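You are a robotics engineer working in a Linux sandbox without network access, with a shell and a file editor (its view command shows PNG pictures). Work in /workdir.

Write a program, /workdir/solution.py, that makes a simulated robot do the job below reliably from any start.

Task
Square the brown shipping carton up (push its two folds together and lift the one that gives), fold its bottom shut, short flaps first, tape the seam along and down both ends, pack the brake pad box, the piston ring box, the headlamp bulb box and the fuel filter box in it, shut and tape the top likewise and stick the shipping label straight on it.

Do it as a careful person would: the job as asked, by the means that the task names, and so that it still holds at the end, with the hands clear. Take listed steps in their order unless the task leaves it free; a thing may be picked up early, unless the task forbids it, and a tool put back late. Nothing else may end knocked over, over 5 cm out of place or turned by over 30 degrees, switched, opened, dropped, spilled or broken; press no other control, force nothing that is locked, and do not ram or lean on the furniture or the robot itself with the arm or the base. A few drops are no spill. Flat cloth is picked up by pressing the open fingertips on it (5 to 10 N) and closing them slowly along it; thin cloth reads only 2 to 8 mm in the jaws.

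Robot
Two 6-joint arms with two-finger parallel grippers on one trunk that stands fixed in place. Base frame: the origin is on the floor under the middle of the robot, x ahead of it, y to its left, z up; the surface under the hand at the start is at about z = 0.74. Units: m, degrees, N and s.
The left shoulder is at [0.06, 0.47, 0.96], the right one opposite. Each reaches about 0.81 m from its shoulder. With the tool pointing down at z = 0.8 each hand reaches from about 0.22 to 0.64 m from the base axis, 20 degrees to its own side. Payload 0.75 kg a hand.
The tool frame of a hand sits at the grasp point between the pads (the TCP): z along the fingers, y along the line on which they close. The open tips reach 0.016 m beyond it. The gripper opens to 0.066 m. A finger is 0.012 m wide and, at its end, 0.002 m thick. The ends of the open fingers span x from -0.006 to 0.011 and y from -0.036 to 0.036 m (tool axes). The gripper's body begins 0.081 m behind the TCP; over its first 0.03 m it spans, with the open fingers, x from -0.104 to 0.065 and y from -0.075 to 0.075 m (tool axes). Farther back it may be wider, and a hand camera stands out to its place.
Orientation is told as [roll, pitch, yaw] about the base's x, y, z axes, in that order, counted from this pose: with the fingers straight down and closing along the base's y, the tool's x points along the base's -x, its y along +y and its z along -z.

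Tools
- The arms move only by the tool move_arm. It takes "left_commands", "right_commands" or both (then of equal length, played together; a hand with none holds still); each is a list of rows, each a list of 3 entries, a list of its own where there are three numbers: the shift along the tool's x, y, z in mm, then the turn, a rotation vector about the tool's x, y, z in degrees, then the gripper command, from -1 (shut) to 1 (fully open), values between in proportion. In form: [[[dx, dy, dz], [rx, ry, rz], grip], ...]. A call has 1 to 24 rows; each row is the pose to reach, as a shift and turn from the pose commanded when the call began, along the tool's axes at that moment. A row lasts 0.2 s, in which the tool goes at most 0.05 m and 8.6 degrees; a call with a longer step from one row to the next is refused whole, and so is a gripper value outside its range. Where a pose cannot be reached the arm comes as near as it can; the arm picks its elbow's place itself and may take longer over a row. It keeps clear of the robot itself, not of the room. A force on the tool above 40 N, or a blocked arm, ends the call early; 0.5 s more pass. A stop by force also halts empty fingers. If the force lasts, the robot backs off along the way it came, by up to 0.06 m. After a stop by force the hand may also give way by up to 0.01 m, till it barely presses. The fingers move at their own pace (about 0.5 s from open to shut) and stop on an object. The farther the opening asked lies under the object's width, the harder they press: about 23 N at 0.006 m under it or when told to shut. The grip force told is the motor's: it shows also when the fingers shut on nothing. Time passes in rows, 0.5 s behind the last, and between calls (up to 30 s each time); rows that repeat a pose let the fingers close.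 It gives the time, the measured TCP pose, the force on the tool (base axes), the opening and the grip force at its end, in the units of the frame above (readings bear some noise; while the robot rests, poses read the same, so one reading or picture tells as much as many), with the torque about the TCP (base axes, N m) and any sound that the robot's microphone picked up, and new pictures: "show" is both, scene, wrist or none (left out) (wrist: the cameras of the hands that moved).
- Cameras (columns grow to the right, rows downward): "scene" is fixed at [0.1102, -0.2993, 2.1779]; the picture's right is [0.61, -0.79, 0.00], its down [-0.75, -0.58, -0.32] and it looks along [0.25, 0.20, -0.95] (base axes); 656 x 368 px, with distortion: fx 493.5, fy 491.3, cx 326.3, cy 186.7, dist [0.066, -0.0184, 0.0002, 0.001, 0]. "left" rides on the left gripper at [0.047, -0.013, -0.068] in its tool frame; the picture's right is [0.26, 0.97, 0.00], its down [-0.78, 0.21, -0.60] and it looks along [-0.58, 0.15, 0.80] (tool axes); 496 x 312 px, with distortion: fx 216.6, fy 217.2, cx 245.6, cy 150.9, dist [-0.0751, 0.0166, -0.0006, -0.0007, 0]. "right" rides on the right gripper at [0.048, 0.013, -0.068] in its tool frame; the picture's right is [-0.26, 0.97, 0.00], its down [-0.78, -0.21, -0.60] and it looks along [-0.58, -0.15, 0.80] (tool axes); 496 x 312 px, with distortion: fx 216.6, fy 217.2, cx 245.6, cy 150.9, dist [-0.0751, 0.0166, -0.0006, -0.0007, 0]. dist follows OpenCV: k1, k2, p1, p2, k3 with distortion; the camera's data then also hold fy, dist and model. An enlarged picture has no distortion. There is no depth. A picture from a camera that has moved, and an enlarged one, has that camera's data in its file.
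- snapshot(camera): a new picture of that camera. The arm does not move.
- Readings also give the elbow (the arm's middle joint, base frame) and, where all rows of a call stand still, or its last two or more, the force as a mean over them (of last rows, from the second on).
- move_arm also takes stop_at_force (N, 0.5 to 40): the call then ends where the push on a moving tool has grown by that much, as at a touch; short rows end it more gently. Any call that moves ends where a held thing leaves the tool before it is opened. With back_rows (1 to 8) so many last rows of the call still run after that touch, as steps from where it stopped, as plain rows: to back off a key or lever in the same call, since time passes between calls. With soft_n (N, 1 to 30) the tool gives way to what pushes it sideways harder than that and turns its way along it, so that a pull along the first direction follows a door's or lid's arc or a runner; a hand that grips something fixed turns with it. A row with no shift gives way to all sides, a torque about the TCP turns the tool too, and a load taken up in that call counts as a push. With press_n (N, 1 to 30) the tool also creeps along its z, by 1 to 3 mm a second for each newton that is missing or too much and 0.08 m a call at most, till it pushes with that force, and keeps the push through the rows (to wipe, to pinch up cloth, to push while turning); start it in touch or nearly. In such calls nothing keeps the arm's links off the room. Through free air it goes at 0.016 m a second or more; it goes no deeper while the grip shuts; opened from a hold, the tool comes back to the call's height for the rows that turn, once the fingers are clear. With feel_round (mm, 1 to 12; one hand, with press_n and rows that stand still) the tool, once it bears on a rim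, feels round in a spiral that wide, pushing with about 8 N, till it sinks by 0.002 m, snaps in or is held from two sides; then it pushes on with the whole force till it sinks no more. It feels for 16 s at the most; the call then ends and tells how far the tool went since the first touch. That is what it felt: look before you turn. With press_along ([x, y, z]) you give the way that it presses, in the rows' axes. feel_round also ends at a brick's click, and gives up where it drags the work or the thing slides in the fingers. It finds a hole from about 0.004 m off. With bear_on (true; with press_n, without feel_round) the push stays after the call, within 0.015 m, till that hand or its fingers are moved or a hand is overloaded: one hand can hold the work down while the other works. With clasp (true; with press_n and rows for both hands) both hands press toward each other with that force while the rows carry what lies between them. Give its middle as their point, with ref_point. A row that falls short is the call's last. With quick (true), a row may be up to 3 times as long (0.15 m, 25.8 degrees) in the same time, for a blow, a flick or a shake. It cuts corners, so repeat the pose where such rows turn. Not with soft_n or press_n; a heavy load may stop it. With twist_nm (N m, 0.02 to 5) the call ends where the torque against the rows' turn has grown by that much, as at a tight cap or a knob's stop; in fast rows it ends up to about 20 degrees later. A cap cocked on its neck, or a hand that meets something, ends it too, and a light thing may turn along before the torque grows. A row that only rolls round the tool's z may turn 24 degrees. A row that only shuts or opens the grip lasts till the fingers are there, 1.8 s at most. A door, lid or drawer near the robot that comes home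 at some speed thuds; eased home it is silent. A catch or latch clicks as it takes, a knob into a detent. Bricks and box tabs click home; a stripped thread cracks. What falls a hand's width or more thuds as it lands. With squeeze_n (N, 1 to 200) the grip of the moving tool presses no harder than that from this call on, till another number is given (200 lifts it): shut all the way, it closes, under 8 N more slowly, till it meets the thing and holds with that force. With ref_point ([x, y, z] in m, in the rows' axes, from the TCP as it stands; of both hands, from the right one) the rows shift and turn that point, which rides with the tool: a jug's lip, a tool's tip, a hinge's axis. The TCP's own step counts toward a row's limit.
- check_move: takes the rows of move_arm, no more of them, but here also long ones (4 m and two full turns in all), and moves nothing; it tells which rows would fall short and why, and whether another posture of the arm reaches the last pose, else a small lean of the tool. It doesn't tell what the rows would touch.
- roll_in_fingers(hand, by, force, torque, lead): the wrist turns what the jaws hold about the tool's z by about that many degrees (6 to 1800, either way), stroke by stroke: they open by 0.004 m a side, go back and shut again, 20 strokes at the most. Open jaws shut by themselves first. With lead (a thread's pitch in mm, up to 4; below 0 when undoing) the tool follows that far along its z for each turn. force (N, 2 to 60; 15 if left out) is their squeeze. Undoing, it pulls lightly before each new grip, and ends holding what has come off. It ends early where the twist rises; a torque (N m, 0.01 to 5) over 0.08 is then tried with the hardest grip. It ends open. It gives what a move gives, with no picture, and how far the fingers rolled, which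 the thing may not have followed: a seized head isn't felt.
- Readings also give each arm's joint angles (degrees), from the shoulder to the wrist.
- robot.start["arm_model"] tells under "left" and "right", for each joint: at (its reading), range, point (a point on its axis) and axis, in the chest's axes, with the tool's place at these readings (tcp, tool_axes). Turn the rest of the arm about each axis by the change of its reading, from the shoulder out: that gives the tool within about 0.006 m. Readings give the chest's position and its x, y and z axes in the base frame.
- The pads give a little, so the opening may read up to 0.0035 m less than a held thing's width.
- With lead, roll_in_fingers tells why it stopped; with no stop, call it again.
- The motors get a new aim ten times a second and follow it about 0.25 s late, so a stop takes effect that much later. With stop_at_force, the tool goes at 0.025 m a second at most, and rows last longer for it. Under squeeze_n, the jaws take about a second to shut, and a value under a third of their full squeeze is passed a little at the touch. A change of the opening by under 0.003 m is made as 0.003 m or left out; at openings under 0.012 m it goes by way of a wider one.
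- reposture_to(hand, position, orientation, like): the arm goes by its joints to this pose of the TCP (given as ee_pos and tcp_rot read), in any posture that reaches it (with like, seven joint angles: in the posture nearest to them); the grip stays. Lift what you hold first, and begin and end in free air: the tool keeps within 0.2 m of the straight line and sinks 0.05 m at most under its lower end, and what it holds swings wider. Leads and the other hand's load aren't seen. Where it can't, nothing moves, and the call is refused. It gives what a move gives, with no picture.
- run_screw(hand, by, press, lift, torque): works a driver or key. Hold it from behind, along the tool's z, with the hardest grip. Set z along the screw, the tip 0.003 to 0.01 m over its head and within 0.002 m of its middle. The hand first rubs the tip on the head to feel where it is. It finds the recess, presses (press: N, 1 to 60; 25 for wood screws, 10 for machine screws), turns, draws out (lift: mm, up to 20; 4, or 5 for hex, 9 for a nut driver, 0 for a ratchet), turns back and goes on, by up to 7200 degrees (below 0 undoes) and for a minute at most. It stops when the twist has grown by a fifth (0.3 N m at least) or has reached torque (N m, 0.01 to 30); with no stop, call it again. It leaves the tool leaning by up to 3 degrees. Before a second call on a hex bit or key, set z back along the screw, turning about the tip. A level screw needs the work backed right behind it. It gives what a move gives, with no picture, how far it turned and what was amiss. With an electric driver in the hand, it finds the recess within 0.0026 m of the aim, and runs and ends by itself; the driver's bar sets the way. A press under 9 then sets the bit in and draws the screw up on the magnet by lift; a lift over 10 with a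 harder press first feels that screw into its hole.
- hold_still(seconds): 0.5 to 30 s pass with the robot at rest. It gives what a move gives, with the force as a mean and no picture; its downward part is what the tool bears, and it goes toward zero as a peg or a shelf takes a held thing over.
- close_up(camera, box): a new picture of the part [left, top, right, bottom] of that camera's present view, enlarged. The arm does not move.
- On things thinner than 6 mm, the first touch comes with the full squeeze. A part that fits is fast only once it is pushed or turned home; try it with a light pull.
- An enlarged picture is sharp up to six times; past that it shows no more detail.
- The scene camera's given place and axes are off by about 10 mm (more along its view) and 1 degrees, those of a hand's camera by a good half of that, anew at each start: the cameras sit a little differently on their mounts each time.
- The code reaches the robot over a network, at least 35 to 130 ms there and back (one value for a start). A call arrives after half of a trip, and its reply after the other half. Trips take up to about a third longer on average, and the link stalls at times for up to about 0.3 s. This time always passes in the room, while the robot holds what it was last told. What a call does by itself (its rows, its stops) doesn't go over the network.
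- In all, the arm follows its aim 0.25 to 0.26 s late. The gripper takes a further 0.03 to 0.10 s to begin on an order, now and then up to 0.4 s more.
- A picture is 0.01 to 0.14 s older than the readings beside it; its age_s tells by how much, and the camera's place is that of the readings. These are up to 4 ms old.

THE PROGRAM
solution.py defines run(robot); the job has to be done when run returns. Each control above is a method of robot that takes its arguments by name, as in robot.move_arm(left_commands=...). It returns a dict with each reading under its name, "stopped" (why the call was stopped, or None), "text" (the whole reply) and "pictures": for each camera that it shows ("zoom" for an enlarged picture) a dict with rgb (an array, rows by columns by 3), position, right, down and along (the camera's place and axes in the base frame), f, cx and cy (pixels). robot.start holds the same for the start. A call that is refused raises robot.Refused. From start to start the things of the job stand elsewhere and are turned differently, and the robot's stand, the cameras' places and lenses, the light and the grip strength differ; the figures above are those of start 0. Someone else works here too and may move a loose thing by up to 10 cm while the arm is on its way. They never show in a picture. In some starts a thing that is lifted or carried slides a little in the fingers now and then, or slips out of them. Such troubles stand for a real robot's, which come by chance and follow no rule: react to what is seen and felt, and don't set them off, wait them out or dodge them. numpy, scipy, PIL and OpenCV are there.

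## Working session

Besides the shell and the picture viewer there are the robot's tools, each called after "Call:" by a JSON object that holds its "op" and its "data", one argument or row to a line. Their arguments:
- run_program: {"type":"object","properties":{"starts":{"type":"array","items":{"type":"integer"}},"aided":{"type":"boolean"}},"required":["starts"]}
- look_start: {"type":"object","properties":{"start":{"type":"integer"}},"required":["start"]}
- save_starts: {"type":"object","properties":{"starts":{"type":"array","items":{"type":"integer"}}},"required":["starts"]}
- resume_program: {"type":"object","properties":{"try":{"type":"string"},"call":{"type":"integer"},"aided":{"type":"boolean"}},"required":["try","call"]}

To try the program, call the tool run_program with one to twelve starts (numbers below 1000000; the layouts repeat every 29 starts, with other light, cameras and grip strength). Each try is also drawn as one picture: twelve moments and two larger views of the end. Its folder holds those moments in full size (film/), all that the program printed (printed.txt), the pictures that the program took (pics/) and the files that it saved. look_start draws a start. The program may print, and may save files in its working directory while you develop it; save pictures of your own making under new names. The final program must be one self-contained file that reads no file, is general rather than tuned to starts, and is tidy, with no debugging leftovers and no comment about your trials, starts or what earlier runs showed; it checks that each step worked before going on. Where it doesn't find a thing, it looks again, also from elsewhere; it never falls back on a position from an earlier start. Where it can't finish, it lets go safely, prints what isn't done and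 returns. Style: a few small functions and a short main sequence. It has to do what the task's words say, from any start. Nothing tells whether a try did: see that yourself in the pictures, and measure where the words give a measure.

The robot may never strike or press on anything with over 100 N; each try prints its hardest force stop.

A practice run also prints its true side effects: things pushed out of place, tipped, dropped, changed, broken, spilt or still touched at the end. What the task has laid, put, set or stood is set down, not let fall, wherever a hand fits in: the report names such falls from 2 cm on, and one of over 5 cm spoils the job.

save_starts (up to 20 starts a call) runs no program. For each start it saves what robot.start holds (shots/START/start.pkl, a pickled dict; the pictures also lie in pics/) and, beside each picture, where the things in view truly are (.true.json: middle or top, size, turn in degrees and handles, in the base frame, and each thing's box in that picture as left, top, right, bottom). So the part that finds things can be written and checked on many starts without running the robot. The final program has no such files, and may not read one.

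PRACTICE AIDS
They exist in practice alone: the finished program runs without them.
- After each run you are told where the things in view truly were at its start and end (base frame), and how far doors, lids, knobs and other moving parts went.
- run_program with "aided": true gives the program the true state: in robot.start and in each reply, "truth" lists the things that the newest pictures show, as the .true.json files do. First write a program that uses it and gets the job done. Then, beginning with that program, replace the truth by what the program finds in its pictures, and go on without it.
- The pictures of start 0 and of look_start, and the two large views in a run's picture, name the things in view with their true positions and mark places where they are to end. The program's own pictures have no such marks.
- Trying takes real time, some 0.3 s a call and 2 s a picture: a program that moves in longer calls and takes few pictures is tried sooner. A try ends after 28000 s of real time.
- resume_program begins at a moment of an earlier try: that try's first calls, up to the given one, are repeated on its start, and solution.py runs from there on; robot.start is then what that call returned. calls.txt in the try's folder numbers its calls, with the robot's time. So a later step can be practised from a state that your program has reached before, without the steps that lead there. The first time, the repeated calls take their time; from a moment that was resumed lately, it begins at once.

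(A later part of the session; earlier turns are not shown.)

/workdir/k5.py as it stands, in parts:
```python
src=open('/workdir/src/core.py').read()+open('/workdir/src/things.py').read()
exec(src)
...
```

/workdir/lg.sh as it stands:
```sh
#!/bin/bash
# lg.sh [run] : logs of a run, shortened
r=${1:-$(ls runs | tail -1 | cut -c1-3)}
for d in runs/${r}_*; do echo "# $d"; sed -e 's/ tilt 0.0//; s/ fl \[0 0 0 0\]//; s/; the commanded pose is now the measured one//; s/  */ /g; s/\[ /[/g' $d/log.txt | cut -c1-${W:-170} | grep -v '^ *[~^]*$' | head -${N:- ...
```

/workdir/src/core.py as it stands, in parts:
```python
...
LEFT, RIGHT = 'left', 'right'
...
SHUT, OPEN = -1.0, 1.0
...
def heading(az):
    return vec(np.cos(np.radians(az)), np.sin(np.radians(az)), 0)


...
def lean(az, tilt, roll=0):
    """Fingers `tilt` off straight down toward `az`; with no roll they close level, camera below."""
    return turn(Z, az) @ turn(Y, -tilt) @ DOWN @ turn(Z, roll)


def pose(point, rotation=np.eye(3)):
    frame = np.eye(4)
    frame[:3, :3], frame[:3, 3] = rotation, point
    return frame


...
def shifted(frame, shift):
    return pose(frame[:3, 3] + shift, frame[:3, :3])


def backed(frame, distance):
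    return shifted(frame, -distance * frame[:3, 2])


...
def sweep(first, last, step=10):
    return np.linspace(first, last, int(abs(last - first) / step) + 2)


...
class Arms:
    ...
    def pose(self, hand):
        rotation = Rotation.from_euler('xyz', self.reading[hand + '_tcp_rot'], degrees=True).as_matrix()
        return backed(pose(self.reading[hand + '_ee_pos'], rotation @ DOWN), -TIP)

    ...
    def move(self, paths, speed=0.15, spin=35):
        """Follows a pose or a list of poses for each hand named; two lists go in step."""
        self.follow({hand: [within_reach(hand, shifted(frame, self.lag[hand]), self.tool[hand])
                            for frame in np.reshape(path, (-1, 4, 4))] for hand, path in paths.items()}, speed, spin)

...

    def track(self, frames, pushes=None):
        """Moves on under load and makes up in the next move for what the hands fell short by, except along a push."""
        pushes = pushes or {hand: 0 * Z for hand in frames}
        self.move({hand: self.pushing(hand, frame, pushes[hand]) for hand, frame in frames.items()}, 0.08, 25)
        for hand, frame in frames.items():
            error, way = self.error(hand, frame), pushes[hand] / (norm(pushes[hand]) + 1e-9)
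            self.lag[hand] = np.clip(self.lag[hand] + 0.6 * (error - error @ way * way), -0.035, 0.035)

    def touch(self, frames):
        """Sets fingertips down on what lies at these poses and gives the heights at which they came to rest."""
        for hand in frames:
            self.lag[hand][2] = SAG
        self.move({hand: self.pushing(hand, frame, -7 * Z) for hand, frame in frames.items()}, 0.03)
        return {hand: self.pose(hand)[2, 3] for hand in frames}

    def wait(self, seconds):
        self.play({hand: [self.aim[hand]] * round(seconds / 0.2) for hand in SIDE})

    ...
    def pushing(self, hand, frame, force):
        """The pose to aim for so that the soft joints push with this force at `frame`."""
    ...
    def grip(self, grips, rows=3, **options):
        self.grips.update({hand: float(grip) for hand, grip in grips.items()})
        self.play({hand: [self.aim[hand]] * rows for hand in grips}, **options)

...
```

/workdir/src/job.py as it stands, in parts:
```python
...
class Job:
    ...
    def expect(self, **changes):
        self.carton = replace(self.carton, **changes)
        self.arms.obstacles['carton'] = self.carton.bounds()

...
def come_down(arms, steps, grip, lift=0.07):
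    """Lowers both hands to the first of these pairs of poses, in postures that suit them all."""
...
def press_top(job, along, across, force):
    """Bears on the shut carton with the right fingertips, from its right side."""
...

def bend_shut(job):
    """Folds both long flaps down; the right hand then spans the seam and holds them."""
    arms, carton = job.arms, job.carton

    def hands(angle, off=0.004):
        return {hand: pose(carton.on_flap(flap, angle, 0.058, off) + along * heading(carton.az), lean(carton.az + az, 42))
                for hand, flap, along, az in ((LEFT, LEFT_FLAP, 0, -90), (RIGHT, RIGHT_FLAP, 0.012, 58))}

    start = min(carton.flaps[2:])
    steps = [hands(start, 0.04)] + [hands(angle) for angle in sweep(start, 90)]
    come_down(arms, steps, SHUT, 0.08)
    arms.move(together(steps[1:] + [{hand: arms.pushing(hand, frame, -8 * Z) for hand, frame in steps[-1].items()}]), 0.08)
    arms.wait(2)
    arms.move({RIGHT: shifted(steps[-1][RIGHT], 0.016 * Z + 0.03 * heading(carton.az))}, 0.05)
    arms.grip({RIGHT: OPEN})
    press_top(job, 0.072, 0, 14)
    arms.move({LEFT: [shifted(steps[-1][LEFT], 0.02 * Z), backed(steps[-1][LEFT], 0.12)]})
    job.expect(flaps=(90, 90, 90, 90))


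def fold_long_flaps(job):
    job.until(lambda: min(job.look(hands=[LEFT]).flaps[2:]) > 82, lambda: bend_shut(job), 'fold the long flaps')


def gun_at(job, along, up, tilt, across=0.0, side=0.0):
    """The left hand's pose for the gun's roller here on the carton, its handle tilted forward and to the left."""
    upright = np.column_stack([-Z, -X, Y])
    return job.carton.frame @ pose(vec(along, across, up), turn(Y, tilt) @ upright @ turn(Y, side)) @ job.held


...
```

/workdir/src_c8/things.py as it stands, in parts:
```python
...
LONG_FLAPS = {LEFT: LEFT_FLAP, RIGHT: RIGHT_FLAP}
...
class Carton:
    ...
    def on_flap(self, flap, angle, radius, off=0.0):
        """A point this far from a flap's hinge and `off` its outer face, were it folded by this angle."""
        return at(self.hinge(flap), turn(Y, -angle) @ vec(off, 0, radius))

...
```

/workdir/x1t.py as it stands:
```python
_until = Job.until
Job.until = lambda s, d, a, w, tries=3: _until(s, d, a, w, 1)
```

```bash
cd /workdir; python3 - <<'EOF'
s=open('src/core.py').read()
old=s[s.index('    def track(self'):s.index('    def touch(self')]
new='''    def track(self, frames, pushes=None, firm=True):
        """Moves on under load and makes up in the next move for what the hands fell short by, except into something firm."""
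        pushes = pushes or {hand: 0 * Z for hand in frames}
        self.move({hand: self.pushing(hand, frame, pushes[hand]) for hand, frame in frames.items()}, 0.08, 25)
        for hand, frame in frames.items():
            error, way = self.error(hand, frame), firm * pushes[hand] / (norm(pushes[hand]) + 1e-9)
            self.lag[hand] = np.clip(self.lag[hand] + 0.6 * (error - error @ way * way), -0.035, 0.035)

'''
s=s.replace(old,new); open('src/core.py','w').write(s)
s=open('src/job.py').read()
old=s[s.index('def bend_shut('):s.index('def fold_long_flaps(')]
new='''def bend_shut(job):
    """Folds both long flaps down with fingertips that stand square enough to grip; the right hand then spans the seam."""
    arms, carton = job.arms, job.carton

    def hands(angle, off=0.003):
        radius, tilt = np.interp(angle, (50, 90), (0.066, 0.056)), np.interp(angle, (0, 60), (66, 42))
        turns = {LEFT: -90, RIGHT: np.interp(angle, (20, 80), (72, 58))}
        return {hand: pose(carton.on_flap(flap, angle, radius, off), lean(carton.az + turns[hand], tilt))
                for hand, flap in LONG_FLAPS.items()}

    def pushes(angle, force):
        return {hand: carton.on_flap(flap, angle, 0, -force) - carton.on_flap(flap, angle, 0) for hand, flap in LONG_FLAPS.items()}

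    start = min(carton.flaps[2:])
    angles = sweep(start, 90, 9)
    come_down(arms, [hands(start, 0.035), *map(hands, angles)], SHUT, 0.08)
    for angle in angles:
        arms.track(hands(angle), pushes(angle, np.interp(angle - start, (0, 30), (1, 4.5))), firm=False)
    last = hands(90)
    arms.track(last, pushes(90, 8))
    arms.wait(2)
    arms.move({RIGHT: shifted(last[RIGHT], 0.016 * Z + 0.03 * heading(carton.az))}, 0.05)
    arms.grip({RIGHT: OPEN})
    press_top(job, 0.072, 0, 14)
    arms.move({LEFT: [shifted(last[LEFT], 0.02 * Z), backed(last[LEFT], 0.12)]})
    job.expect(flaps=(90, 90, 90, 90))


'''
s=s.replace(old,new); open('src/job.py','w').write(s)
EOF
./b.py -r 115:0 5 -l 5 -v fold_long_flaps -x x1t.py
```

```text
resume 115_start0 call 164
```

Call:
{"op": "resume_program", "data": {
  "try": "115_start0",
  "call": 164,
  "aided": true
}}

```text
start 0: the program ran to its end; ended at 322 s after 63 calls; force stops 0; side effects: spares carton back bottom is still touched; spares carton front bottom is still touched; picture: runs/118_start0/film.png
truly, at the start (base frame, m): brake pad box middle [0.385, -0.308, 0.764], turned -11.0 degrees; brown shipping carton inside top [0.425, 0.125, 0.828], turned -90.0 degrees; piston ring box middle [0.372, -0.407, 0.76], turned -4.0 degrees; headlamp bulb box middle [0.534, -0.327, 0.769], turned -6.0 degrees; fuel filter box middle [0.521, -0.426, 0.768], turned -9.0 degrees; shipping label middle [0.555, 0.522, 0.824], turned -90.0 degrees; brown shipping carton left bottom flap middle [0.38, 0.16, 0.749], turned to 0.0 degrees (shut 90.0, open 0.0); brown shipping carton front bottom flap middle [0.376, 0.125, 0.742], turned to 0.0 degrees (shut 90.0, open 0.0); brown shipping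 carton left wall middle [0.47, 0.16, 0.749], turned to 2.0 degrees (shut 90.0, open 0.0); brown shipping carton back bottom flap middle [0.376, -0.045, 0.752], turned to 0.0 degrees (shut 90.0, open 0.0); brown shipping carton back wall middle [0.47, -0.045, 0.752], turned to 178.0 degrees (shut 90.0, open 0.0); brown shipping carton left top flap middle [0.56, 0.16, 0.749], turned to 0.0 degrees (shut 90.0, open 0.0); brown shipping carton front top flap middle [0.564, 0.125, 0.742], turned to 0.0 degrees (shut 90.0, open 0.0); brown shipping carton back top flap middle [0.564, -0.045, 0.752], turned to 0.0 degrees (shut 90.0, open 0.0); spares board middle [0.463, -0.368, 0.75], turned -97.0 degrees; red tape gun middle [0.494, 0.375, 0.778], turned 0.0 degrees
truly, at the end (base frame, m): brown shipping carton middle [0.31, 0.126, 0.876], turned -137.0 degrees; brake pad box middle [0.385, -0.308, 0.764], turned -11.0 degrees; brown shipping carton inside top [0.369, 0.062, 0.921], turned -137.0 degrees; piston ring box middle [0.372, -0.407, 0.76], turned -4.0 degrees; headlamp bulb box middle [0.534, -0.327, 0.769], turned -6.0 degrees; fuel filter box middle [0.521, -0.426, 0.768], turned -9.0 degrees; shipping label middle [0.555, 0.522, 0.824], turned -90.0 degrees; brown shipping carton left bottom flap middle [0.423, 0.114, 0.921], turned to 92.7 degrees (shut 90.0, open 0.0); brown shipping carton back bottom flap middle [0.394, 0.025, 0.928], turned to 88.2 degrees (shut 90.0, open 0.0); brown shipping carton front bottom flap middle [0.339, 0.094, 0.927], turned to 90.4 degrees (shut 90.0, open 0.0); brown shipping carton left wall middle [0.456, 0.142, 0.876], turned to 87.7 degrees (shut 90.0, open 0.0); brown shipping carton back wall middle [0.423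, -0.006, 0.876], turned to 92.3 degrees (shut 90.0, open 0.0); brown shipping carton right bottom flap middle [0.31, 0.005, 0.922], turned to 90.9 degrees (shut 90.0, open 0.0); brown shipping carton back top flap middle [0.424, -0.008, 0.783], turned to -2.2 degrees (shut 90.0, open 0.0); brown shipping carton front top flap middle [0.312, 0.123, 0.783], turned to 4.1 degrees (shut 90.0, open 0.0); brown shipping carton right wall middle [0.277, -0.023, 0.876], turned to 87.7 degrees (shut 90.0, open 0.0)
truly, parts that move: brown shipping carton left bottom flap turns from 90 (shut) to 0 (open) degrees: 0 at the start, 0 to 92.7 on the way, 92.7 at the end; brown shipping carton front bottom flap turns from 90 (shut) to 0 (open) degrees: 0 at the start, -24.5 to 90.4 on the way, 90.4 at the end; brown shipping carton left wall turns from 90 (shut) to 0 (open) degrees: 2 at the start, 2 to 88.4 on the way, 87.7 at the end; brown shipping carton back bottom flap turns from 90 (shut) to 0 (open) degrees: 0 at the start, -19.9 to 90.3 on the way, 88.2 at the end; brown shipping carton back wall turns from 90 (shut) to 0 (open) degrees: 178 at the start, 91.6 to 178 on the way, 92.3 at the end; brown shipping carton left top flap turns from 90 (shut) to 0 (open) degrees: 0 at the start, 0 to 0 on the way, 0 at the end; brown shipping carton front top flap turns from 90 (shut) to 0 (open) degrees: 0 at the start, -0.2 to 4.1 on the way, 4.1 at the end; brown shipping carton back top flap turns from 90 (shut) to 0 (open) degrees: 0 at the start, -2.2 to 2.5 on the way, -2.2 at the end
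```

```bash
cd /workdir; N=40 W=150 ./lg.sh; ./b.py -r 115:25 5 -l 5 -v fold_long_flaps -x x1t.py
```

```text
# runs/118_start0
== 5 fold_long_flaps call 165 t=272.6
166 look (0.375,0.052) az 44 sh 88 fl [90 90 -20 -24] 
 168 L [35 153 453] F[-1 3 -7] g0 R [-28 -233 177] F[-7 1 -2] g0 (0.375,0.052) az 44 sh 88 fl [90 90 -20 -24] 
 177 reached L [3 146 150] F[-1 -1 0] g0 R [-3 -146 145] F[-7 3 -2] g0 
 180 reached L [3 145 100] F[1 -1 3] g0 R [-4 -147 98] F[0 1 2] g0 
 182 L [4 120 110] F[2 4 -1] g0 R [-3 -115 95] F[12 -5 -2] g0 
 184 L [4 110 113] F[2 6 -1] g0 R [-2 -110 106] F[7 -3 -3] g0 (0.375,0.052) az 44 sh 88 fl [90 90 -15 -17] 
 186 L [1 99 117] F[0 8 -1] g0 R [-3 -103 113] F[5 -4 -2] g0 (0.376,0.053) az 44 sh 88 fl [90 90 -7 -7] 
 188 L [0 80 118] F[1 6 -2] g0 R [1 -94 117] F[13 -6 -2] g0 (0.369,0.057) az 43 sh 88 fl [90 90 1 9] 
 190 L [2 70 116] F[0 8 0] g0 R [-2 -82 115] F[10 -5 0] g0 (0.369,0.057) az 43 sh 88 fl [90 90 13 17] 
 192 L [1 60 113] F[0 8 0] g0 R [-3 -80 109] F[2 -4 -2] g0 (0.369,0.057) az 43 sh 88 fl [90 90 16 25] 
 194 L [1 53 109] F[1 10 1] g0 R [0 -72 110] F[0 -5 -2] g0 (0.370,0.057) az 43 sh 88 fl [90 90 23 32] 
 196 L [1 45 103] F[2 11 1] g0 R [3 -67 108] F[10 -8 3] g0 (0.370,0.057) az 43 sh 88 fl [90 90 28 40] 
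 198 L [1 38 97] F[1 12 1] g0 R [2 -55 101] F[12 -7 4] g0 (0.371,0.056) az 43 sh 88 fl [90 90 41 49] 
 200 L [1 32 90] F[0 12 3] g0 R [3 -49 95] F[13 -7 6] g0 (0.371,0.055) az 43 sh 88 fl [90 90 50 57] 
 202 L [1 27 82] F[-1 11 3] g0 R [2 -41 83] F[13 -6 5] g0 (0.370,0.055) az 43 sh 88 fl [90 90 67 66] 
 204 L [2 23 76] F[-1 4 7] g0 R [-1 -34 72] F[11 -4 5] g0 (0.370,0.054) az 42 sh 88 fl [90 90 81 73] 
 206 L [1 21 67] F[-2 0 7] g0 R [-2 -32 63] F[11 -3 6] g0 (0.369,0.056) az 42 sh 88 fl [90 90 90 82] 
 208 L [2 20 58] F[-2 0 10] g0 R [-2 -31 63] F[5 -2 9] g0 (0.367,0.058) az 42 sh 88 
 210 (0.368,0.057) az 43 sh 88 
 212 (0.368,0.058) az 43 sh 88 
 214 R [23 -28 76] F[-12 -1 1] g0 (0.368,0.058) az 42 sh 88 fl [90 90 77 90] 
 216 R [27 -37 77] F[-9 -1 1] g65 (0.368,0.058) az 43 sh 88 fl [90 90 78 90] 
 221 reached R [73 -3 74] F[3 1 4] g65 (0.368,0.058) az 43 sh 88 fl [90 90 79 90] 
 223 R [72 -3 64] F[-15 -1 25] g66 (0.368,0.058) az 43 sh 88 fl [91 92 88 90] 
 225 L [9 99 138] F[-1 -5 0] g0 R [72 -3 64] F[-11 -1 27] g65 (0.366,0.060) az 43 sh 88 fl [91 93 88 90] 
227 look (0.366,0.060) az 43 sh 88 fl [91 93 88 90] 
== end call 227 t 322.3
resume 115_start25 call 147
```

Call:
{"op": "resume_program", "data": {
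  "try": "115_start25",
  "call": 147,
  "aided": true
}}

```text
start 25: the program ran to its end; ended at 298 s after 64 calls; force stops 0; side effects: spares carton back bottom is still touched; spares carton front bottom is still touched; picture: runs/119_start25/film.png
truly, at the start (base frame, m): brake pad box middle [0.453, -0.349, 0.764], turned -9.0 degrees; brown shipping carton inside top [0.433, 0.005, 0.828], turned -97.0 degrees; piston ring box middle [0.445, -0.448, 0.76], turned -2.0 degrees; headlamp bulb box middle [0.603, -0.361, 0.769], turned -4.0 degrees; fuel filter box middle [0.595, -0.46, 0.768], turned -7.0 degrees; shipping label middle [0.594, 0.409, 0.824], turned -88.0 degrees; brown shipping carton left bottom flap middle [0.392, 0.045, 0.749], turned to 0.0 degrees (shut 90.0, open 0.0); brown shipping carton front bottom flap middle [0.384, 0.011, 0.742], turned to 0.0 degrees (shut 90.0, open 0.0); brown shipping carton left wall middle [0.481, 0.034, 0.749], turned to 2.0 degrees (shut 90.0, open 0.0); brown shipping carton left top flap middle [0.57, 0.023, 0.749], turned to 0.0 degrees (shut 90.0, open 0.0); brown shipping carton back bottom flap middle [0.363, -0.158, 0.752], turned to 0.0 degrees (shut 90.0, open 0.0); brown shipping carton front top flap middle [0.57, -0.012, 0.742], turned to 0.0 degrees (shut 90.0, open 0.0); red tape gun middle [0.538, 0.26, 0.778], turned 2.0 degrees; brown shipping carton back wall middle [0.456, -0.169, 0.752], turned to 178.0 degrees (shut 90.0, open 0.0); laundry basket middle [0.565, -0.845, 0.782], turned -90.0 degrees; orange work t-shirt middle [0.582, -0.843, 0.788], its own corners (two of the hem, then the upper outer ends) [[0.581, -0.715, 0.754], [0.607, -0.851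, 0.746], [0.46, -0.74, 0.745], [0.647, -0.764, 0.745]], the middle of its top edge [0.553, -0.972, 0.749], 13% lying open
truly, at the end (base frame, m): brown shipping carton middle [0.368, 0.077, 0.876], turned -133.0 degrees; brake pad box middle [0.452, -0.35, 0.764], turned -7.0 degrees; brown shipping carton inside top [0.431, 0.018, 0.921], turned -133.0 degrees; piston ring box middle [0.445, -0.449, 0.76], turned -1.0 degrees; headlamp bulb box middle [0.602, -0.361, 0.769], turned -4.0 degrees; fuel filter box middle [0.595, -0.461, 0.768], turned -7.0 degrees; shipping label middle [0.594, 0.409, 0.824], turned -88.0 degrees; brown shipping carton left bottom flap middle [0.482, 0.075, 0.919], turned to 94.9 degrees (shut 90.0, open 0.0); brown shipping carton back bottom flap middle [0.459, -0.016, 0.933], turned to 82.2 degrees (shut 90.0, open 0.0); brown shipping carton front bottom flap middle [0.399, 0.048, 0.926], turned to 90.4 degrees (shut 90.0, open 0.0); brown shipping carton left wall middle [0.512, 0.105, 0.876], turned to 87.9 degrees (shut 90.0, open 0.0); brown shipping carton back wall middle [0.491, -0.045, 0.876], turned to 92.1 degrees (shut 90.0, open 0.0); brown shipping carton right bottom flap middle [0.377, -0.043, 0.922], turned to 91.9 degrees (shut 90.0, open 0.0); brown shipping carton left top flap middle [0.512, 0.105, 0.786], turned to 0.0 degrees (shut 90.0, open 0.0); brown shipping carton back top flap middle [0.492, -0.046, 0.783], turned to -1.3 degrees (shut 90.0, open 0.0); brown shipping carton front top flap middle [0.371, 0.074, 0.782], turned to 5.6 degrees (shut 90.0, open 0.0)
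truly, parts that move: brown shipping carton left bottom flap turns from 90 (shut) to 0 (open) degrees: 0 at the start, 0 to 94.9 on the way, 94.9 at the end; brown shipping carton front bottom flap turns from 90 (shut) to 0 (open) degrees: 0 at the start, -18.9 to 90.4 on the way, 90.4 at the end; brown shipping carton left wall turns from 90 (shut) to 0 (open) degrees: 2 at the start, 2 to 89 on the way, 87.9 at the end; brown shipping carton left top flap turns from 90 (shut) to 0 (open) degrees: 0 at the start, 0 to 0 on the way, 0 at the end; brown shipping carton back bottom flap turns from 90 (shut) to 0 (open) degrees: 0 at the start, -23.9 to 90.3 on the way, 82.2 at the end; brown shipping carton front top flap turns from 90 (shut) to 0 (open) degrees: 0 at the start, -0.1 to 6.3 on the way, 5.6 at the end; brown shipping carton back wall turns from 90 (shut) to 0 (open) degrees: 178 at the start, 91 to 178 on the way, 92.1 at the end; brown shipping carton right bottom flap turns from 90 (shut) to 0 (open) degrees: 91.8 at the start, 91.7 to 91.9 on the way, 91.9 at the end
```

```bash
cd /workdir; N=40 W=150 ./lg.sh
```

```text
# runs/119_start25
== 5 fold_long_flaps call 148 t=244.1
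149 look (0.421,0.012) az 53 sh 89 fl [92 88 -24 -19] 
 151 L [169 31 281] F[2 -9 4] g0 R [-201 -74 476] F[2 -1 0] g0 (0.421,0.012) az 53 sh 89 fl [92 88 -24 -19] 
 160 reached L [2 145 148] F[-1 0 3] g0 R [-1 -146 136] F[1 -1 -4] g0 
 164 reached L [1 145 98] F[-1 -1 2] g0 R [-3 -146 96] F[2 -3 1] g0 
 166 L [3 119 107] F[1 5 0] g0 R [0 -112 106] F[-6 3 0] g0 (0.421,0.012) az 53 sh 89 fl [92 88 -24 -18] 
 168 L [-10 115 112] F[2 5 0] g0 R [0 -97 98] F[14 -8 -1] g0 (0.430,0.012) az 49 sh 89 fl [92 88 -20 -14] 
 170 L [-15 106 116] F[2 7 0] g0 R [-4 -91 106] F[1 -2 -4] g0 (0.434,0.013) az 48 sh 88 fl [92 88 -12 -7] 
 172 L [-14 96 116] F[2 9 -1] g0 R [-3 -78 115] F[6 -5 -3] g0 (0.435,0.013) az 48 sh 88 fl [92 88 -1 0] 
 174 L [-13 87 115] F[2 8 0] g0 R [-4 -65 115] F[8 -6 -1] g0 (0.435,0.013) az 48 sh 88 fl [92 88 10 8] 
 176 L [-13 77 112] F[1 9 0] g0 R [-5 -58 115] F[15 -9 -1] g0 (0.435,0.013) az 48 sh 88 fl [92 88 16 15] 
 178 L [-14 69 109] F[1 10 2] g0 R [-7 -53 112] F[1 -4 -1] g0 (0.436,0.012) az 48 sh 88 fl [92 88 21 22] 
 180 L [-14 61 106] F[2 10 2] g0 R [-8 -48 104] F[12 -10 3] g0 (0.436,0.011) az 48 sh 88 fl [92 88 27 30] 
 182 L [-12 50 101] F[2 9 4] g0 R [-7 -40 99] F[9 -7 3] g0 (0.435,0.012) az 48 sh 88 fl [92 89 36 41] 
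 184 L [-10 42 93] F[1 8 6] g0 R [-7 -34 95] F[-1 -5 3] g0 (0.433,0.014) az 48 sh 88 fl [92 89 43 52] 
 186 L [-10 34 82] F[0 7 5] g0 R [-8 -25 84] F[15 -5 6] g0 (0.430,0.017) az 48 sh 88 fl [92 89 57 66] 
 188 L [-9 31 74] F[0 0 8] g0 R [-8 -19 73] F[16 -4 6] g0 (0.429,0.017) az 48 sh 88 fl [92 89 70 76] 
 190 L [-10 30 67] F[-2 -5 9] g0 R [-9 -16 64] F[13 -1 6] g0 (0.430,0.017) az 48 sh 88 fl [92 90 80 85] 
 192 L [-10 31 62] F[-2 -7 14] g0 R [-9 -17 63] F[4 1 8] g0 (0.430,0.016) az 48 sh 88 fl [92 90 81 90] 
 194 R [-10 -17 54] F[0 4 9] g0 (0.430,0.016) az 48 sh 88 fl [92 90 90 90] 
 196 
 198 R [24 -40 75] F[-13 2 0] g0 (0.430,0.016) az 48 sh 88 fl [92 90 56 90] 
 200 R [26 -46 76] F[-12 2 0] g66 (0.429,0.015) az 47 sh 88 fl [92 90 65 90] 
 205 reached R [63 12 72] F[-2 1 -2] g66 (0.428,0.016) az 47 sh 88 fl [92 90 70 90] 
 207 R [62 14 57] F[-18 1 24] g66 (0.428,0.016) az 47 sh 88 fl [92 94 82 90] 
 209 L [-17 117 131] F[-2 -7 0] g0 R [62 13 57] F[-15 1 26] g66 (0.429,0.016) az 47 sh 88 fl [92 95 82 90] 
211 look (0.429,0.016) az 47 sh 88 fl [92 95 82 90] 
== end call 211 t 298.1
```

```bash
cd /workdir && ls && wc -l src/*.py && cat src/core.py
```

```text
__pycache__
b.py
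br.py
dry.py
dry2.py
dryhooks.py
e1.py
e10.py
e11.py
e12.py
e13.py
e14.py
e15.py
e16.py
e17.py
e18.py
e19.py
e2.py
e20.py
e21.py
e3.py
e4.py
e5.py
e6.py
e7.py
e8.py
e9.py
k1.py
k2.py
k3.py
k4.py
k5.py
lay.py
lg.sh
lib.py
mk.sh
mont.py
pics
rect.py
rooms.py
runs
shots
solution.py
src
src_c8
start0
v
x1.py
x10.py
x11.py
x12.py
x1t.py
x2.py
x3.py
x4.py
x5.py
x6.py
x7.py
x8.py
x9.py
  384 src/core.py
  173 src/dev.py
  622 src/job.py
   66 src/things.py
 1245 total
"""Squares up a shipping carton, tapes its bottom, packs it, tapes its top and labels it.

Lengths are in metres, angles in degrees and poses are 4 x 4 matrices in the base frame.
A hand's pose is that of the point between its fingertips.
"""
import re
from contextlib import suppress
from dataclasses import dataclass, replace
from itertools import cycle, groupby, product

import cv2
import numpy as np
from numpy.linalg import inv, norm
from scipy.spatial.transform import Rotation

X, Y, Z = np.eye(3)
LEFT, RIGHT = 'left', 'right'
SIDE = {LEFT: 1, RIGHT: -1}
SHUT, OPEN = -1.0, 1.0
TABLE = 0.74
DOWN = np.diag([-1.0, 1.0, -1.0])


class Trouble(Exception):
    """A step did not go as it should."""


# ---------------------------------------------------------------- geometry

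def vec(*values):
    return np.array(values, float)


def unit(v):
    return v / norm(v)


def heading(az):
    return vec(np.cos(np.radians(az)), np.sin(np.radians(az)), 0)


def azimuth(v):
    return np.degrees(np.arctan2(v[1], v[0]))


def wrapped(angle, period=360):
    return (angle + period / 2) % period - period / 2


def turn(axis, angle):
    return cv2.Rodrigues(unit(axis) * np.radians(angle))[0]


def turn_vector(rotation):
    return Rotation.from_matrix(rotation).as_rotvec(degrees=True)


def lean(az, tilt, roll=0):
    """Fingers `tilt` off straight down toward `az`; with no roll they close level, camera below."""
    return turn(Z, az) @ turn(Y, -tilt) @ DOWN @ turn(Z, roll)


def pose(point, rotation=np.eye(3)):
    frame = np.eye(4)
    frame[:3, :3], frame[:3, 3] = rotation, point
    return frame


def at(frame, points):
    return np.asarray(points, float) @ frame[:3, :3].T + frame[:3, 3]


def shifted(frame, shift):
    return pose(frame[:3, 3] + shift, frame[:3, :3])


def backed(frame, distance):
    return shifted(frame, -distance * frame[:3, 2])


def turned(frame, pivot, axis, angle):
    return pose(pivot, turn(axis, angle)) @ shifted(frame, -pivot)


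def blend(a, b, share):
    rotation = cv2.Rodrigues(np.radians(turn_vector(a[:3, :3].T @ b[:3, :3])) * share)[0]
    return pose(a[:3, 3] + share * (b[:3, 3] - a[:3, 3]), a[:3, :3] @ rotation)


def apart(a, b):
    return norm(a[:3, 3] - b[:3, 3]), norm(turn_vector(a[:3, :3].T @ b[:3, :3]))


def sweep(first, last, step=10):
    return np.linspace(first, last, int(abs(last - first) / step) + 2)


def box_distance(points, frame, half):
    beyond = np.abs(at(inv(frame), points)) - half
    return norm(np.maximum(beyond, 0), axis=-1) + np.minimum(beyond.max(-1), 0)


# ---------------------------------------------------------------- the arms

SHOULDER = {hand: vec(0.06, 0.47 * side, 0.96) for hand, side in SIDE.items()}
UPPER_ARM, FOREARM, HAND, TIP, REACH = vec(0.06, 0, 0.3), 0.3, 0.216, 0.016, 0.59
LOWEST, HIGHEST = vec(-175, -104, 2, -175, -105, -175), vec(175, 70, 178, 175, 126, 175)
STIFFNESS = vec(80, 210, 210, 25, 80, 8)  # N m per radian
SAG, MOST_GIVE = 0.006, 0.062
HAND_BALLS = np.array([(0, y, z, r) for y, z, r in ((0, -0.16, 0.04), (0, -0.216, 0.04))]
                      + [(0, s * y, z, r) for s in (-1, 1) for y, z, r in
                         ((0.03, -0.008, 0.008), (0.03, -0.055, 0.02), (0.055, -0.118, 0.028))]
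                      + [(-0.08, 0, -0.115, 0.028), (0.04, 0, -0.115, 0.028)])


def joint_frames(hand, joints):
    """Each joint's axis and a point on it, and the hand's pose."""
    roll = -SIDE[hand] * Z
    point, rotation, axes, points = SHOULDER[hand], np.eye(3), [], []
    links = (0 * Z, UPPER_ARM, FOREARM * Z, 0 * Z, 0 * Z, HAND * Z)
    for angle, axis, link in zip(joints, (roll, Y, Y, roll, Y, roll), links):
        axes.append(rotation @ axis)
        points.append(point)
        rotation = rotation @ turn(axis, angle)
        point = point + rotation @ link
    return np.array(axes), np.array(points), pose(point, rotation)


def arm_balls(hand, joints):
    """Centres and radii of balls that fill the arm."""
    _, points, frame = joint_frames(hand, joints)
    links = np.vstack([np.linspace(points[k], points[k + 1], 6) for k in (1, 2)])
    return np.vstack([links, at(frame, HAND_BALLS[:, :3])]), np.r_[[0.045] * len(links), HAND_BALLS[:, 3]]


def postures(hand, frame):
    """Both sets of joint angles that give this pose."""
    side, upper = SIDE[hand], norm(UPPER_ARM)
    wrist = frame[:3, 3] - HAND * frame[:3, 2] - SHOULDER[hand]
    span = min(norm(wrist), upper + FOREARM - 1e-6)
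    rise = np.arctan2(norm(wrist[:2]), wrist[2]) - np.arccos((upper ** 2 + span ** 2 - FOREARM ** 2) / (2 * upper * span))
    bend = np.arccos((span ** 2 - upper ** 2 - FOREARM ** 2) / (2 * upper * FOREARM))
    crank = np.arctan2(UPPER_ARM[0], UPPER_ARM[2])
    arm = vec(-side * azimuth(wrist), np.degrees(rise - crank), np.degrees(bend + crank))
    rest = (turn(Z, azimuth(wrist)) @ turn(Y, arm[1] + arm[2])).T @ frame[:3, :3]
    first, last = -side * azimuth(rest[:, 2]), -side * azimuth(rest[2] * vec(-1, 1, 1))
    pitch = np.degrees(np.arccos(np.clip(rest[2, 2], -1, 1)))
    return np.r_[arm, first, pitch, last], np.r_[arm, wrapped(first + 180), -pitch, wrapped(last + 180)]


def following(hand, frame, joints):
    """The posture for this pose that a smooth move from these joint angles ends in."""
    return joints + min((wrapped(other - joints) for other in postures(hand, frame)), key=norm)


def joint_room(hand, path, joints):
    """How far the joints stay from their limits along a path begun in this posture."""
    room = np.inf
    for a, b in zip(path[:1] + path, path):
        for share in np.linspace(0, 1, int(apart(a, b)[1] / 15) + 2)[1:]:
            joints = following(hand, blend(a, b, share), joints)
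            room = min(room, *(joints - LOWEST), *(HIGHEST - joints))
    return room


def stretch(hand, frame):
    return norm(backed(frame, HAND)[:3, 3] - SHOULDER[hand])


def seconds_for(hand, a, b, speed, spin, laden):
    """A nearly straight arm has to bend slowly, or the friction of its elbow reads as a blow."""
    spans = stretch(hand, a), stretch(hand, b)
    bending = np.interp(max(spans) + 0.035 * laden, (0.53, 0.57, 0.59, 0.62), (0.25, 0.06, 0.025, 0.015))
    return max(*np.divide(apart(a, b), (speed, spin)), np.ptp(spans) / bending)


def within_reach(hand, frame, tool=(0, 0, 0)):
    """The pose, leant toward the shoulder about the fingertips or a tool as far as the arm's length and swing call for."""
    pivot = at(frame, tool)
    axis, best, least = np.cross(SHOULDER[hand] - pivot, pivot - backed(frame, HAND)[:3, 3]), frame, np.inf
    for angle in range(60):
        leant = turned(frame, pivot, axis, angle)
        excess = 1000 * max(stretch(hand, leant) - REACH, 0) + max(postures(hand, leant)[0][1] + 4 - HIGHEST[1], 0)
        if excess >= least:
            break
        best, least = leant, excess
    return best


def raised(joints, angle):
    """The posture lifted at the shoulder, but not so far that the wrist comes over it."""
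    wrist = turn(Y, joints[1]) @ (UPPER_ARM + turn(Y, joints[2]) @ Z * FOREARM)
    return joints - vec(0, np.clip(np.degrees(np.arctan2(wrist[0], wrist[2])) - 25, 0, angle), 0, 0, 0, 0)


def between(route):
    """Postures a few degrees apart along a way through these."""
    return route[:1] + [joints for a, b in zip(route, route[1:])
                        for joints in np.linspace(a, b, int(np.ceil(np.abs(b - a).max() / 6)) + 1)[1:]]


def opened(width):
    """The gripper command for this opening."""
    return min(OPEN, width / 0.033 - 1)


class Arms:
    """Moves the hands along paths of poses and keeps track of what they were told."""

    def __init__(self, robot):
        self.robot, self.reading, self.heard, self.row = robot, robot.start, '', 0
        self.grips = {hand: OPEN for hand in SIDE}
        self.aim = {hand: self.pose(hand) for hand in SIDE}
        self.lag = {hand: SAG * Z for hand in SIDE}
        self.tool = {hand: 0 * Z for hand in SIDE}  # the point of each hand that is steered and that pushes
        self.obstacles = {}

    def pose(self, hand):
        rotation = Rotation.from_euler('xyz', self.reading[hand + '_tcp_rot'], degrees=True).as_matrix()
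        return backed(pose(self.reading[hand + '_ee_pos'], rotation @ DOWN), -TIP)

    def joints(self, hand):
        return np.delete(self.reading[hand + '_joint angles'], 2).astype(float)

    def opening(self, hand):
        return self.reading[hand + '_finger_gap']

    def goal(self, hand):
        return shifted(self.aim[hand], -self.lag[hand])

    def error(self, hand, goal):
        return at(goal, self.tool[hand]) - at(self.pose(hand), self.tool[hand])

    def call(self, name, hands, **arguments):
        self.reading = getattr(self.robot, name)(**arguments)
        self.heard += ' '.join(line for line in self.reading['text'].splitlines() if line.startswith('heard'))
        if self.reading['stopped']:
            self.aim.update({hand: self.pose(hand) for hand in hands})
            raise Trouble(self.reading['stopped'])

    def play(self, rows, **options):
        """Sends one pose for each row and hand."""
        for self.row in range(0, len(next(iter(rows.values()))), 24):
            commands = {}
            for hand, frames in rows.items():
                start, frames = inv(backed(self.aim[hand], TIP)), frames[self.row:self.row + 24]
                steps = [start @ backed(frame, TIP) for frame in frames]
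                commands[hand + '_commands'] = [
                    [(1000 * step[:3, 3]).tolist(), turn_vector(step[:3, :3]).tolist(), self.grips[hand]] for step in steps]
                self.aim[hand] = frames[-1]
            self.call('move_arm', rows, **commands, **options)

    def follow(self, paths, speed, spin, slowness=1):
        """The joints' friction can pass for a blow, so a path that was stopped is taken up once more, slowly."""
        rows = {hand: [self.aim[hand]] for hand in paths}
        for step in zip(*paths.values()):
            legs = {hand: (rows[hand][-1], frame) for hand, frame in zip(paths, step)}
            seconds = slowness * max(seconds_for(hand, *leg, speed, spin, self.tool[hand].any()) for hand, leg in legs.items())
            count = max(1, int(np.ceil(seconds / 0.2)))
            for hand, leg in legs.items():
                rows[hand] += [blend(*leg, (row + 1) / count) for row in range(count)]
        try:
            self.play({hand: frames[1:] for hand, frames in rows.items()})
        except Trouble as trouble:
            stop = re.search(r'row (\d+).*force', str(trouble))
            if slowness > 1 or not stop:
                raise
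            self.follow({hand: frames[self.row + int(stop[1]):] for hand, frames in rows.items()}, speed, spin, 3)

    def move(self, paths, speed=0.15, spin=35):
        """Follows a pose or a list of poses for each hand named; two lists go in step."""
        self.follow({hand: [within_reach(hand, shifted(frame, self.lag[hand]), self.tool[hand])
                            for frame in np.reshape(path, (-1, 4, 4))] for hand, path in paths.items()}, speed, spin)

    def relax(self, hands=SIDE):
        self.lag.update({hand: SAG * Z for hand in hands})

    def shift(self, shifts, speed=0.15):
        """Moves from where the hands are, whatever they were pressing toward."""
        self.relax(shifts)
        self.move({hand: [self.pose(hand), shifted(self.pose(hand), shift)] for hand, shift in shifts.items()}, speed)

    def reach(self, paths, speed=0.12, tolerance=0.002):
        """Moves through free air and then makes up for the sag and friction of the joints."""
        self.move(paths, speed)
        goals = {hand: self.goal(hand) for hand in paths}
        for hand in paths:
            if norm(self.error(hand, self.aim[hand])) > 0.04:  # rows are relative, and the robot has lost their origin
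                self.reposture(hand, following(hand, self.aim[hand], self.joints(hand)))
        for _ in range(3):
            errors = {hand: self.error(hand, goal) for hand, goal in goals.items()}
            errors = {hand: error for hand, error in errors.items() if norm(error) > tolerance}
            if not errors:
                break
            for hand, error in errors.items():
                self.lag[hand] = np.clip(self.lag[hand] + 0.8 * error, (-0.015, -0.015, -0.001), (0.015, 0.015, 0.025))
            self.move({hand: goals[hand] for hand in errors})

    def track(self, frames, pushes=None, firm=True):
        """Moves on under load and makes up in the next move for what the hands fell short by, except into something firm."""
        pushes = pushes or {hand: 0 * Z for hand in frames}
        self.move({hand: self.pushing(hand, frame, pushes[hand]) for hand, frame in frames.items()}, 0.08, 25)
        for hand, frame in frames.items():
            error, way = self.error(hand, frame), firm * pushes[hand] / (norm(pushes[hand]) + 1e-9)
            self.lag[hand] = np.clip(self.lag[hand] + 0.6 * (error - error @ way * way), -0.035, 0.035)

    def touch(self, frames):
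        """Sets fingertips down on what lies at these poses and gives the heights at which they came to rest."""
        for hand in frames:
            self.lag[hand][2] = SAG
        self.move({hand: self.pushing(hand, frame, -7 * Z) for hand, frame in frames.items()}, 0.03)
        return {hand: self.pose(hand)[2, 3] for hand in frames}

    def wait(self, seconds):
        self.play({hand: [self.aim[hand]] * round(seconds / 0.2) for hand in SIDE})

    def withdraw(self):
        """Draws both hands back from whatever they were at, and up."""
        self.relax()
        for hand in SIDE:
            frame = self.pose(hand)
            rise = np.clip(TABLE + 0.33 - frame[2, 3], 0, 0.12)
            eased = shifted(frame, 0.05 * rise * Z)
            with suppress(Trouble):
                self.move({hand: [eased, backed(eased, rise / 2), shifted(backed(eased, rise / 2), rise * Z)]}, 0.08)

    def pushing(self, hand, frame, force):
        """The pose to aim for so that the soft joints push with this force at `frame`."""
        frame = within_reach(hand, frame, self.tool[hand])
        axes, points, _ = joint_frames(hand, following(hand, frame, self.joints(hand)))
        levers = np.cross(axes, frame[:3, 3] - points)
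        give = np.cross(axes, at(frame, self.tool[hand]) - points) @ force / STIFFNESS
        give *= min(1, MOST_GIVE / (norm(give @ levers) + 1e-9))
        return pose(frame[:3, 3] + give @ levers, cv2.Rodrigues(give @ axes)[0] @ frame[:3, :3])

    def grip(self, grips, rows=3, **options):
        self.grips.update({hand: float(grip) for hand, grip in grips.items()})
        self.play({hand: [self.aim[hand]] * rows for hand in grips}, **options)

    def clearance(self, hand, route):
        """The least room between the arm and its surroundings on a way through these postures."""
        centres, radii = (np.concatenate(part) for part in zip(*(arm_balls(hand, joints) for joints in between(route))))
        other = LEFT if hand == RIGHT else RIGHT
        others, other_radii = arm_balls(other, self.joints(other))
        room = [box_distance(centres, *box) for box in self.obstacles.values()]
        room.append((norm(centres[:, None] - others, axis=-1) - other_radii).min(1))
        return (np.min(room, axis=0) - radii).min()

    def reposture(self, hand, joints):
        frame = joint_frames(hand, joints)[2]
        angles = Rotation.from_matrix(frame[:3, :3] @ DOWN).as_euler('xyz', degrees=True)
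        try:
            self.call('reposture_to', [hand], hand=hand, position=backed(frame, TIP)[:3, 3].tolist(),
                      orientation=angles.tolist(), like=np.insert(joints, 2, 0).tolist())
        except self.robot.Refused as refusal:
            raise Trouble(str(refusal))
        self.aim[hand] = frame

    def swing(self, hand, goal):
        """Goes by the joints to a posture, lifting the arm over what lies between."""
        start = self.joints(hand)
        if np.allclose(start, goal):
            return
        enough = min(0.04, self.clearance(hand, [start]), self.clearance(hand, [goal])) - 0.004
        best, room = None, -np.inf
        for up, down in sorted(product((0, 12, 25, 40, 60), repeat=2), key=sum):
            route = [start, raised(start, up), raised(goal, down), goal]
            if room < enough and (found := self.clearance(hand, route)) > room:
                best, room = route, found
        self.relax([hand])
        # Rows cannot steer the wrist where it is straight, so that part is left to the joints.
        for straight, part in groupby(between(best)[1:], key=lambda joints: abs(joints[4]) < 15):
            part = list(part)
            if straight:
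                for joints in part[::-6][::-1]:
                    self.reposture(hand, joints)
            else:
                self.move({hand: [joint_frames(hand, joints)[2] for joints in part]}, 0.24, 42)

    def travel(self, hand, *path):
        """Goes to the start of a path, in the posture from which all of it can be followed."""
        path = [within_reach(hand, frame) for frame in path]
        self.swing(hand, max(postures(hand, path[0]), key=lambda joints: min(joint_room(hand, path, joints), 12)
                             - 0.01 * norm(joints - self.joints(hand))))
```

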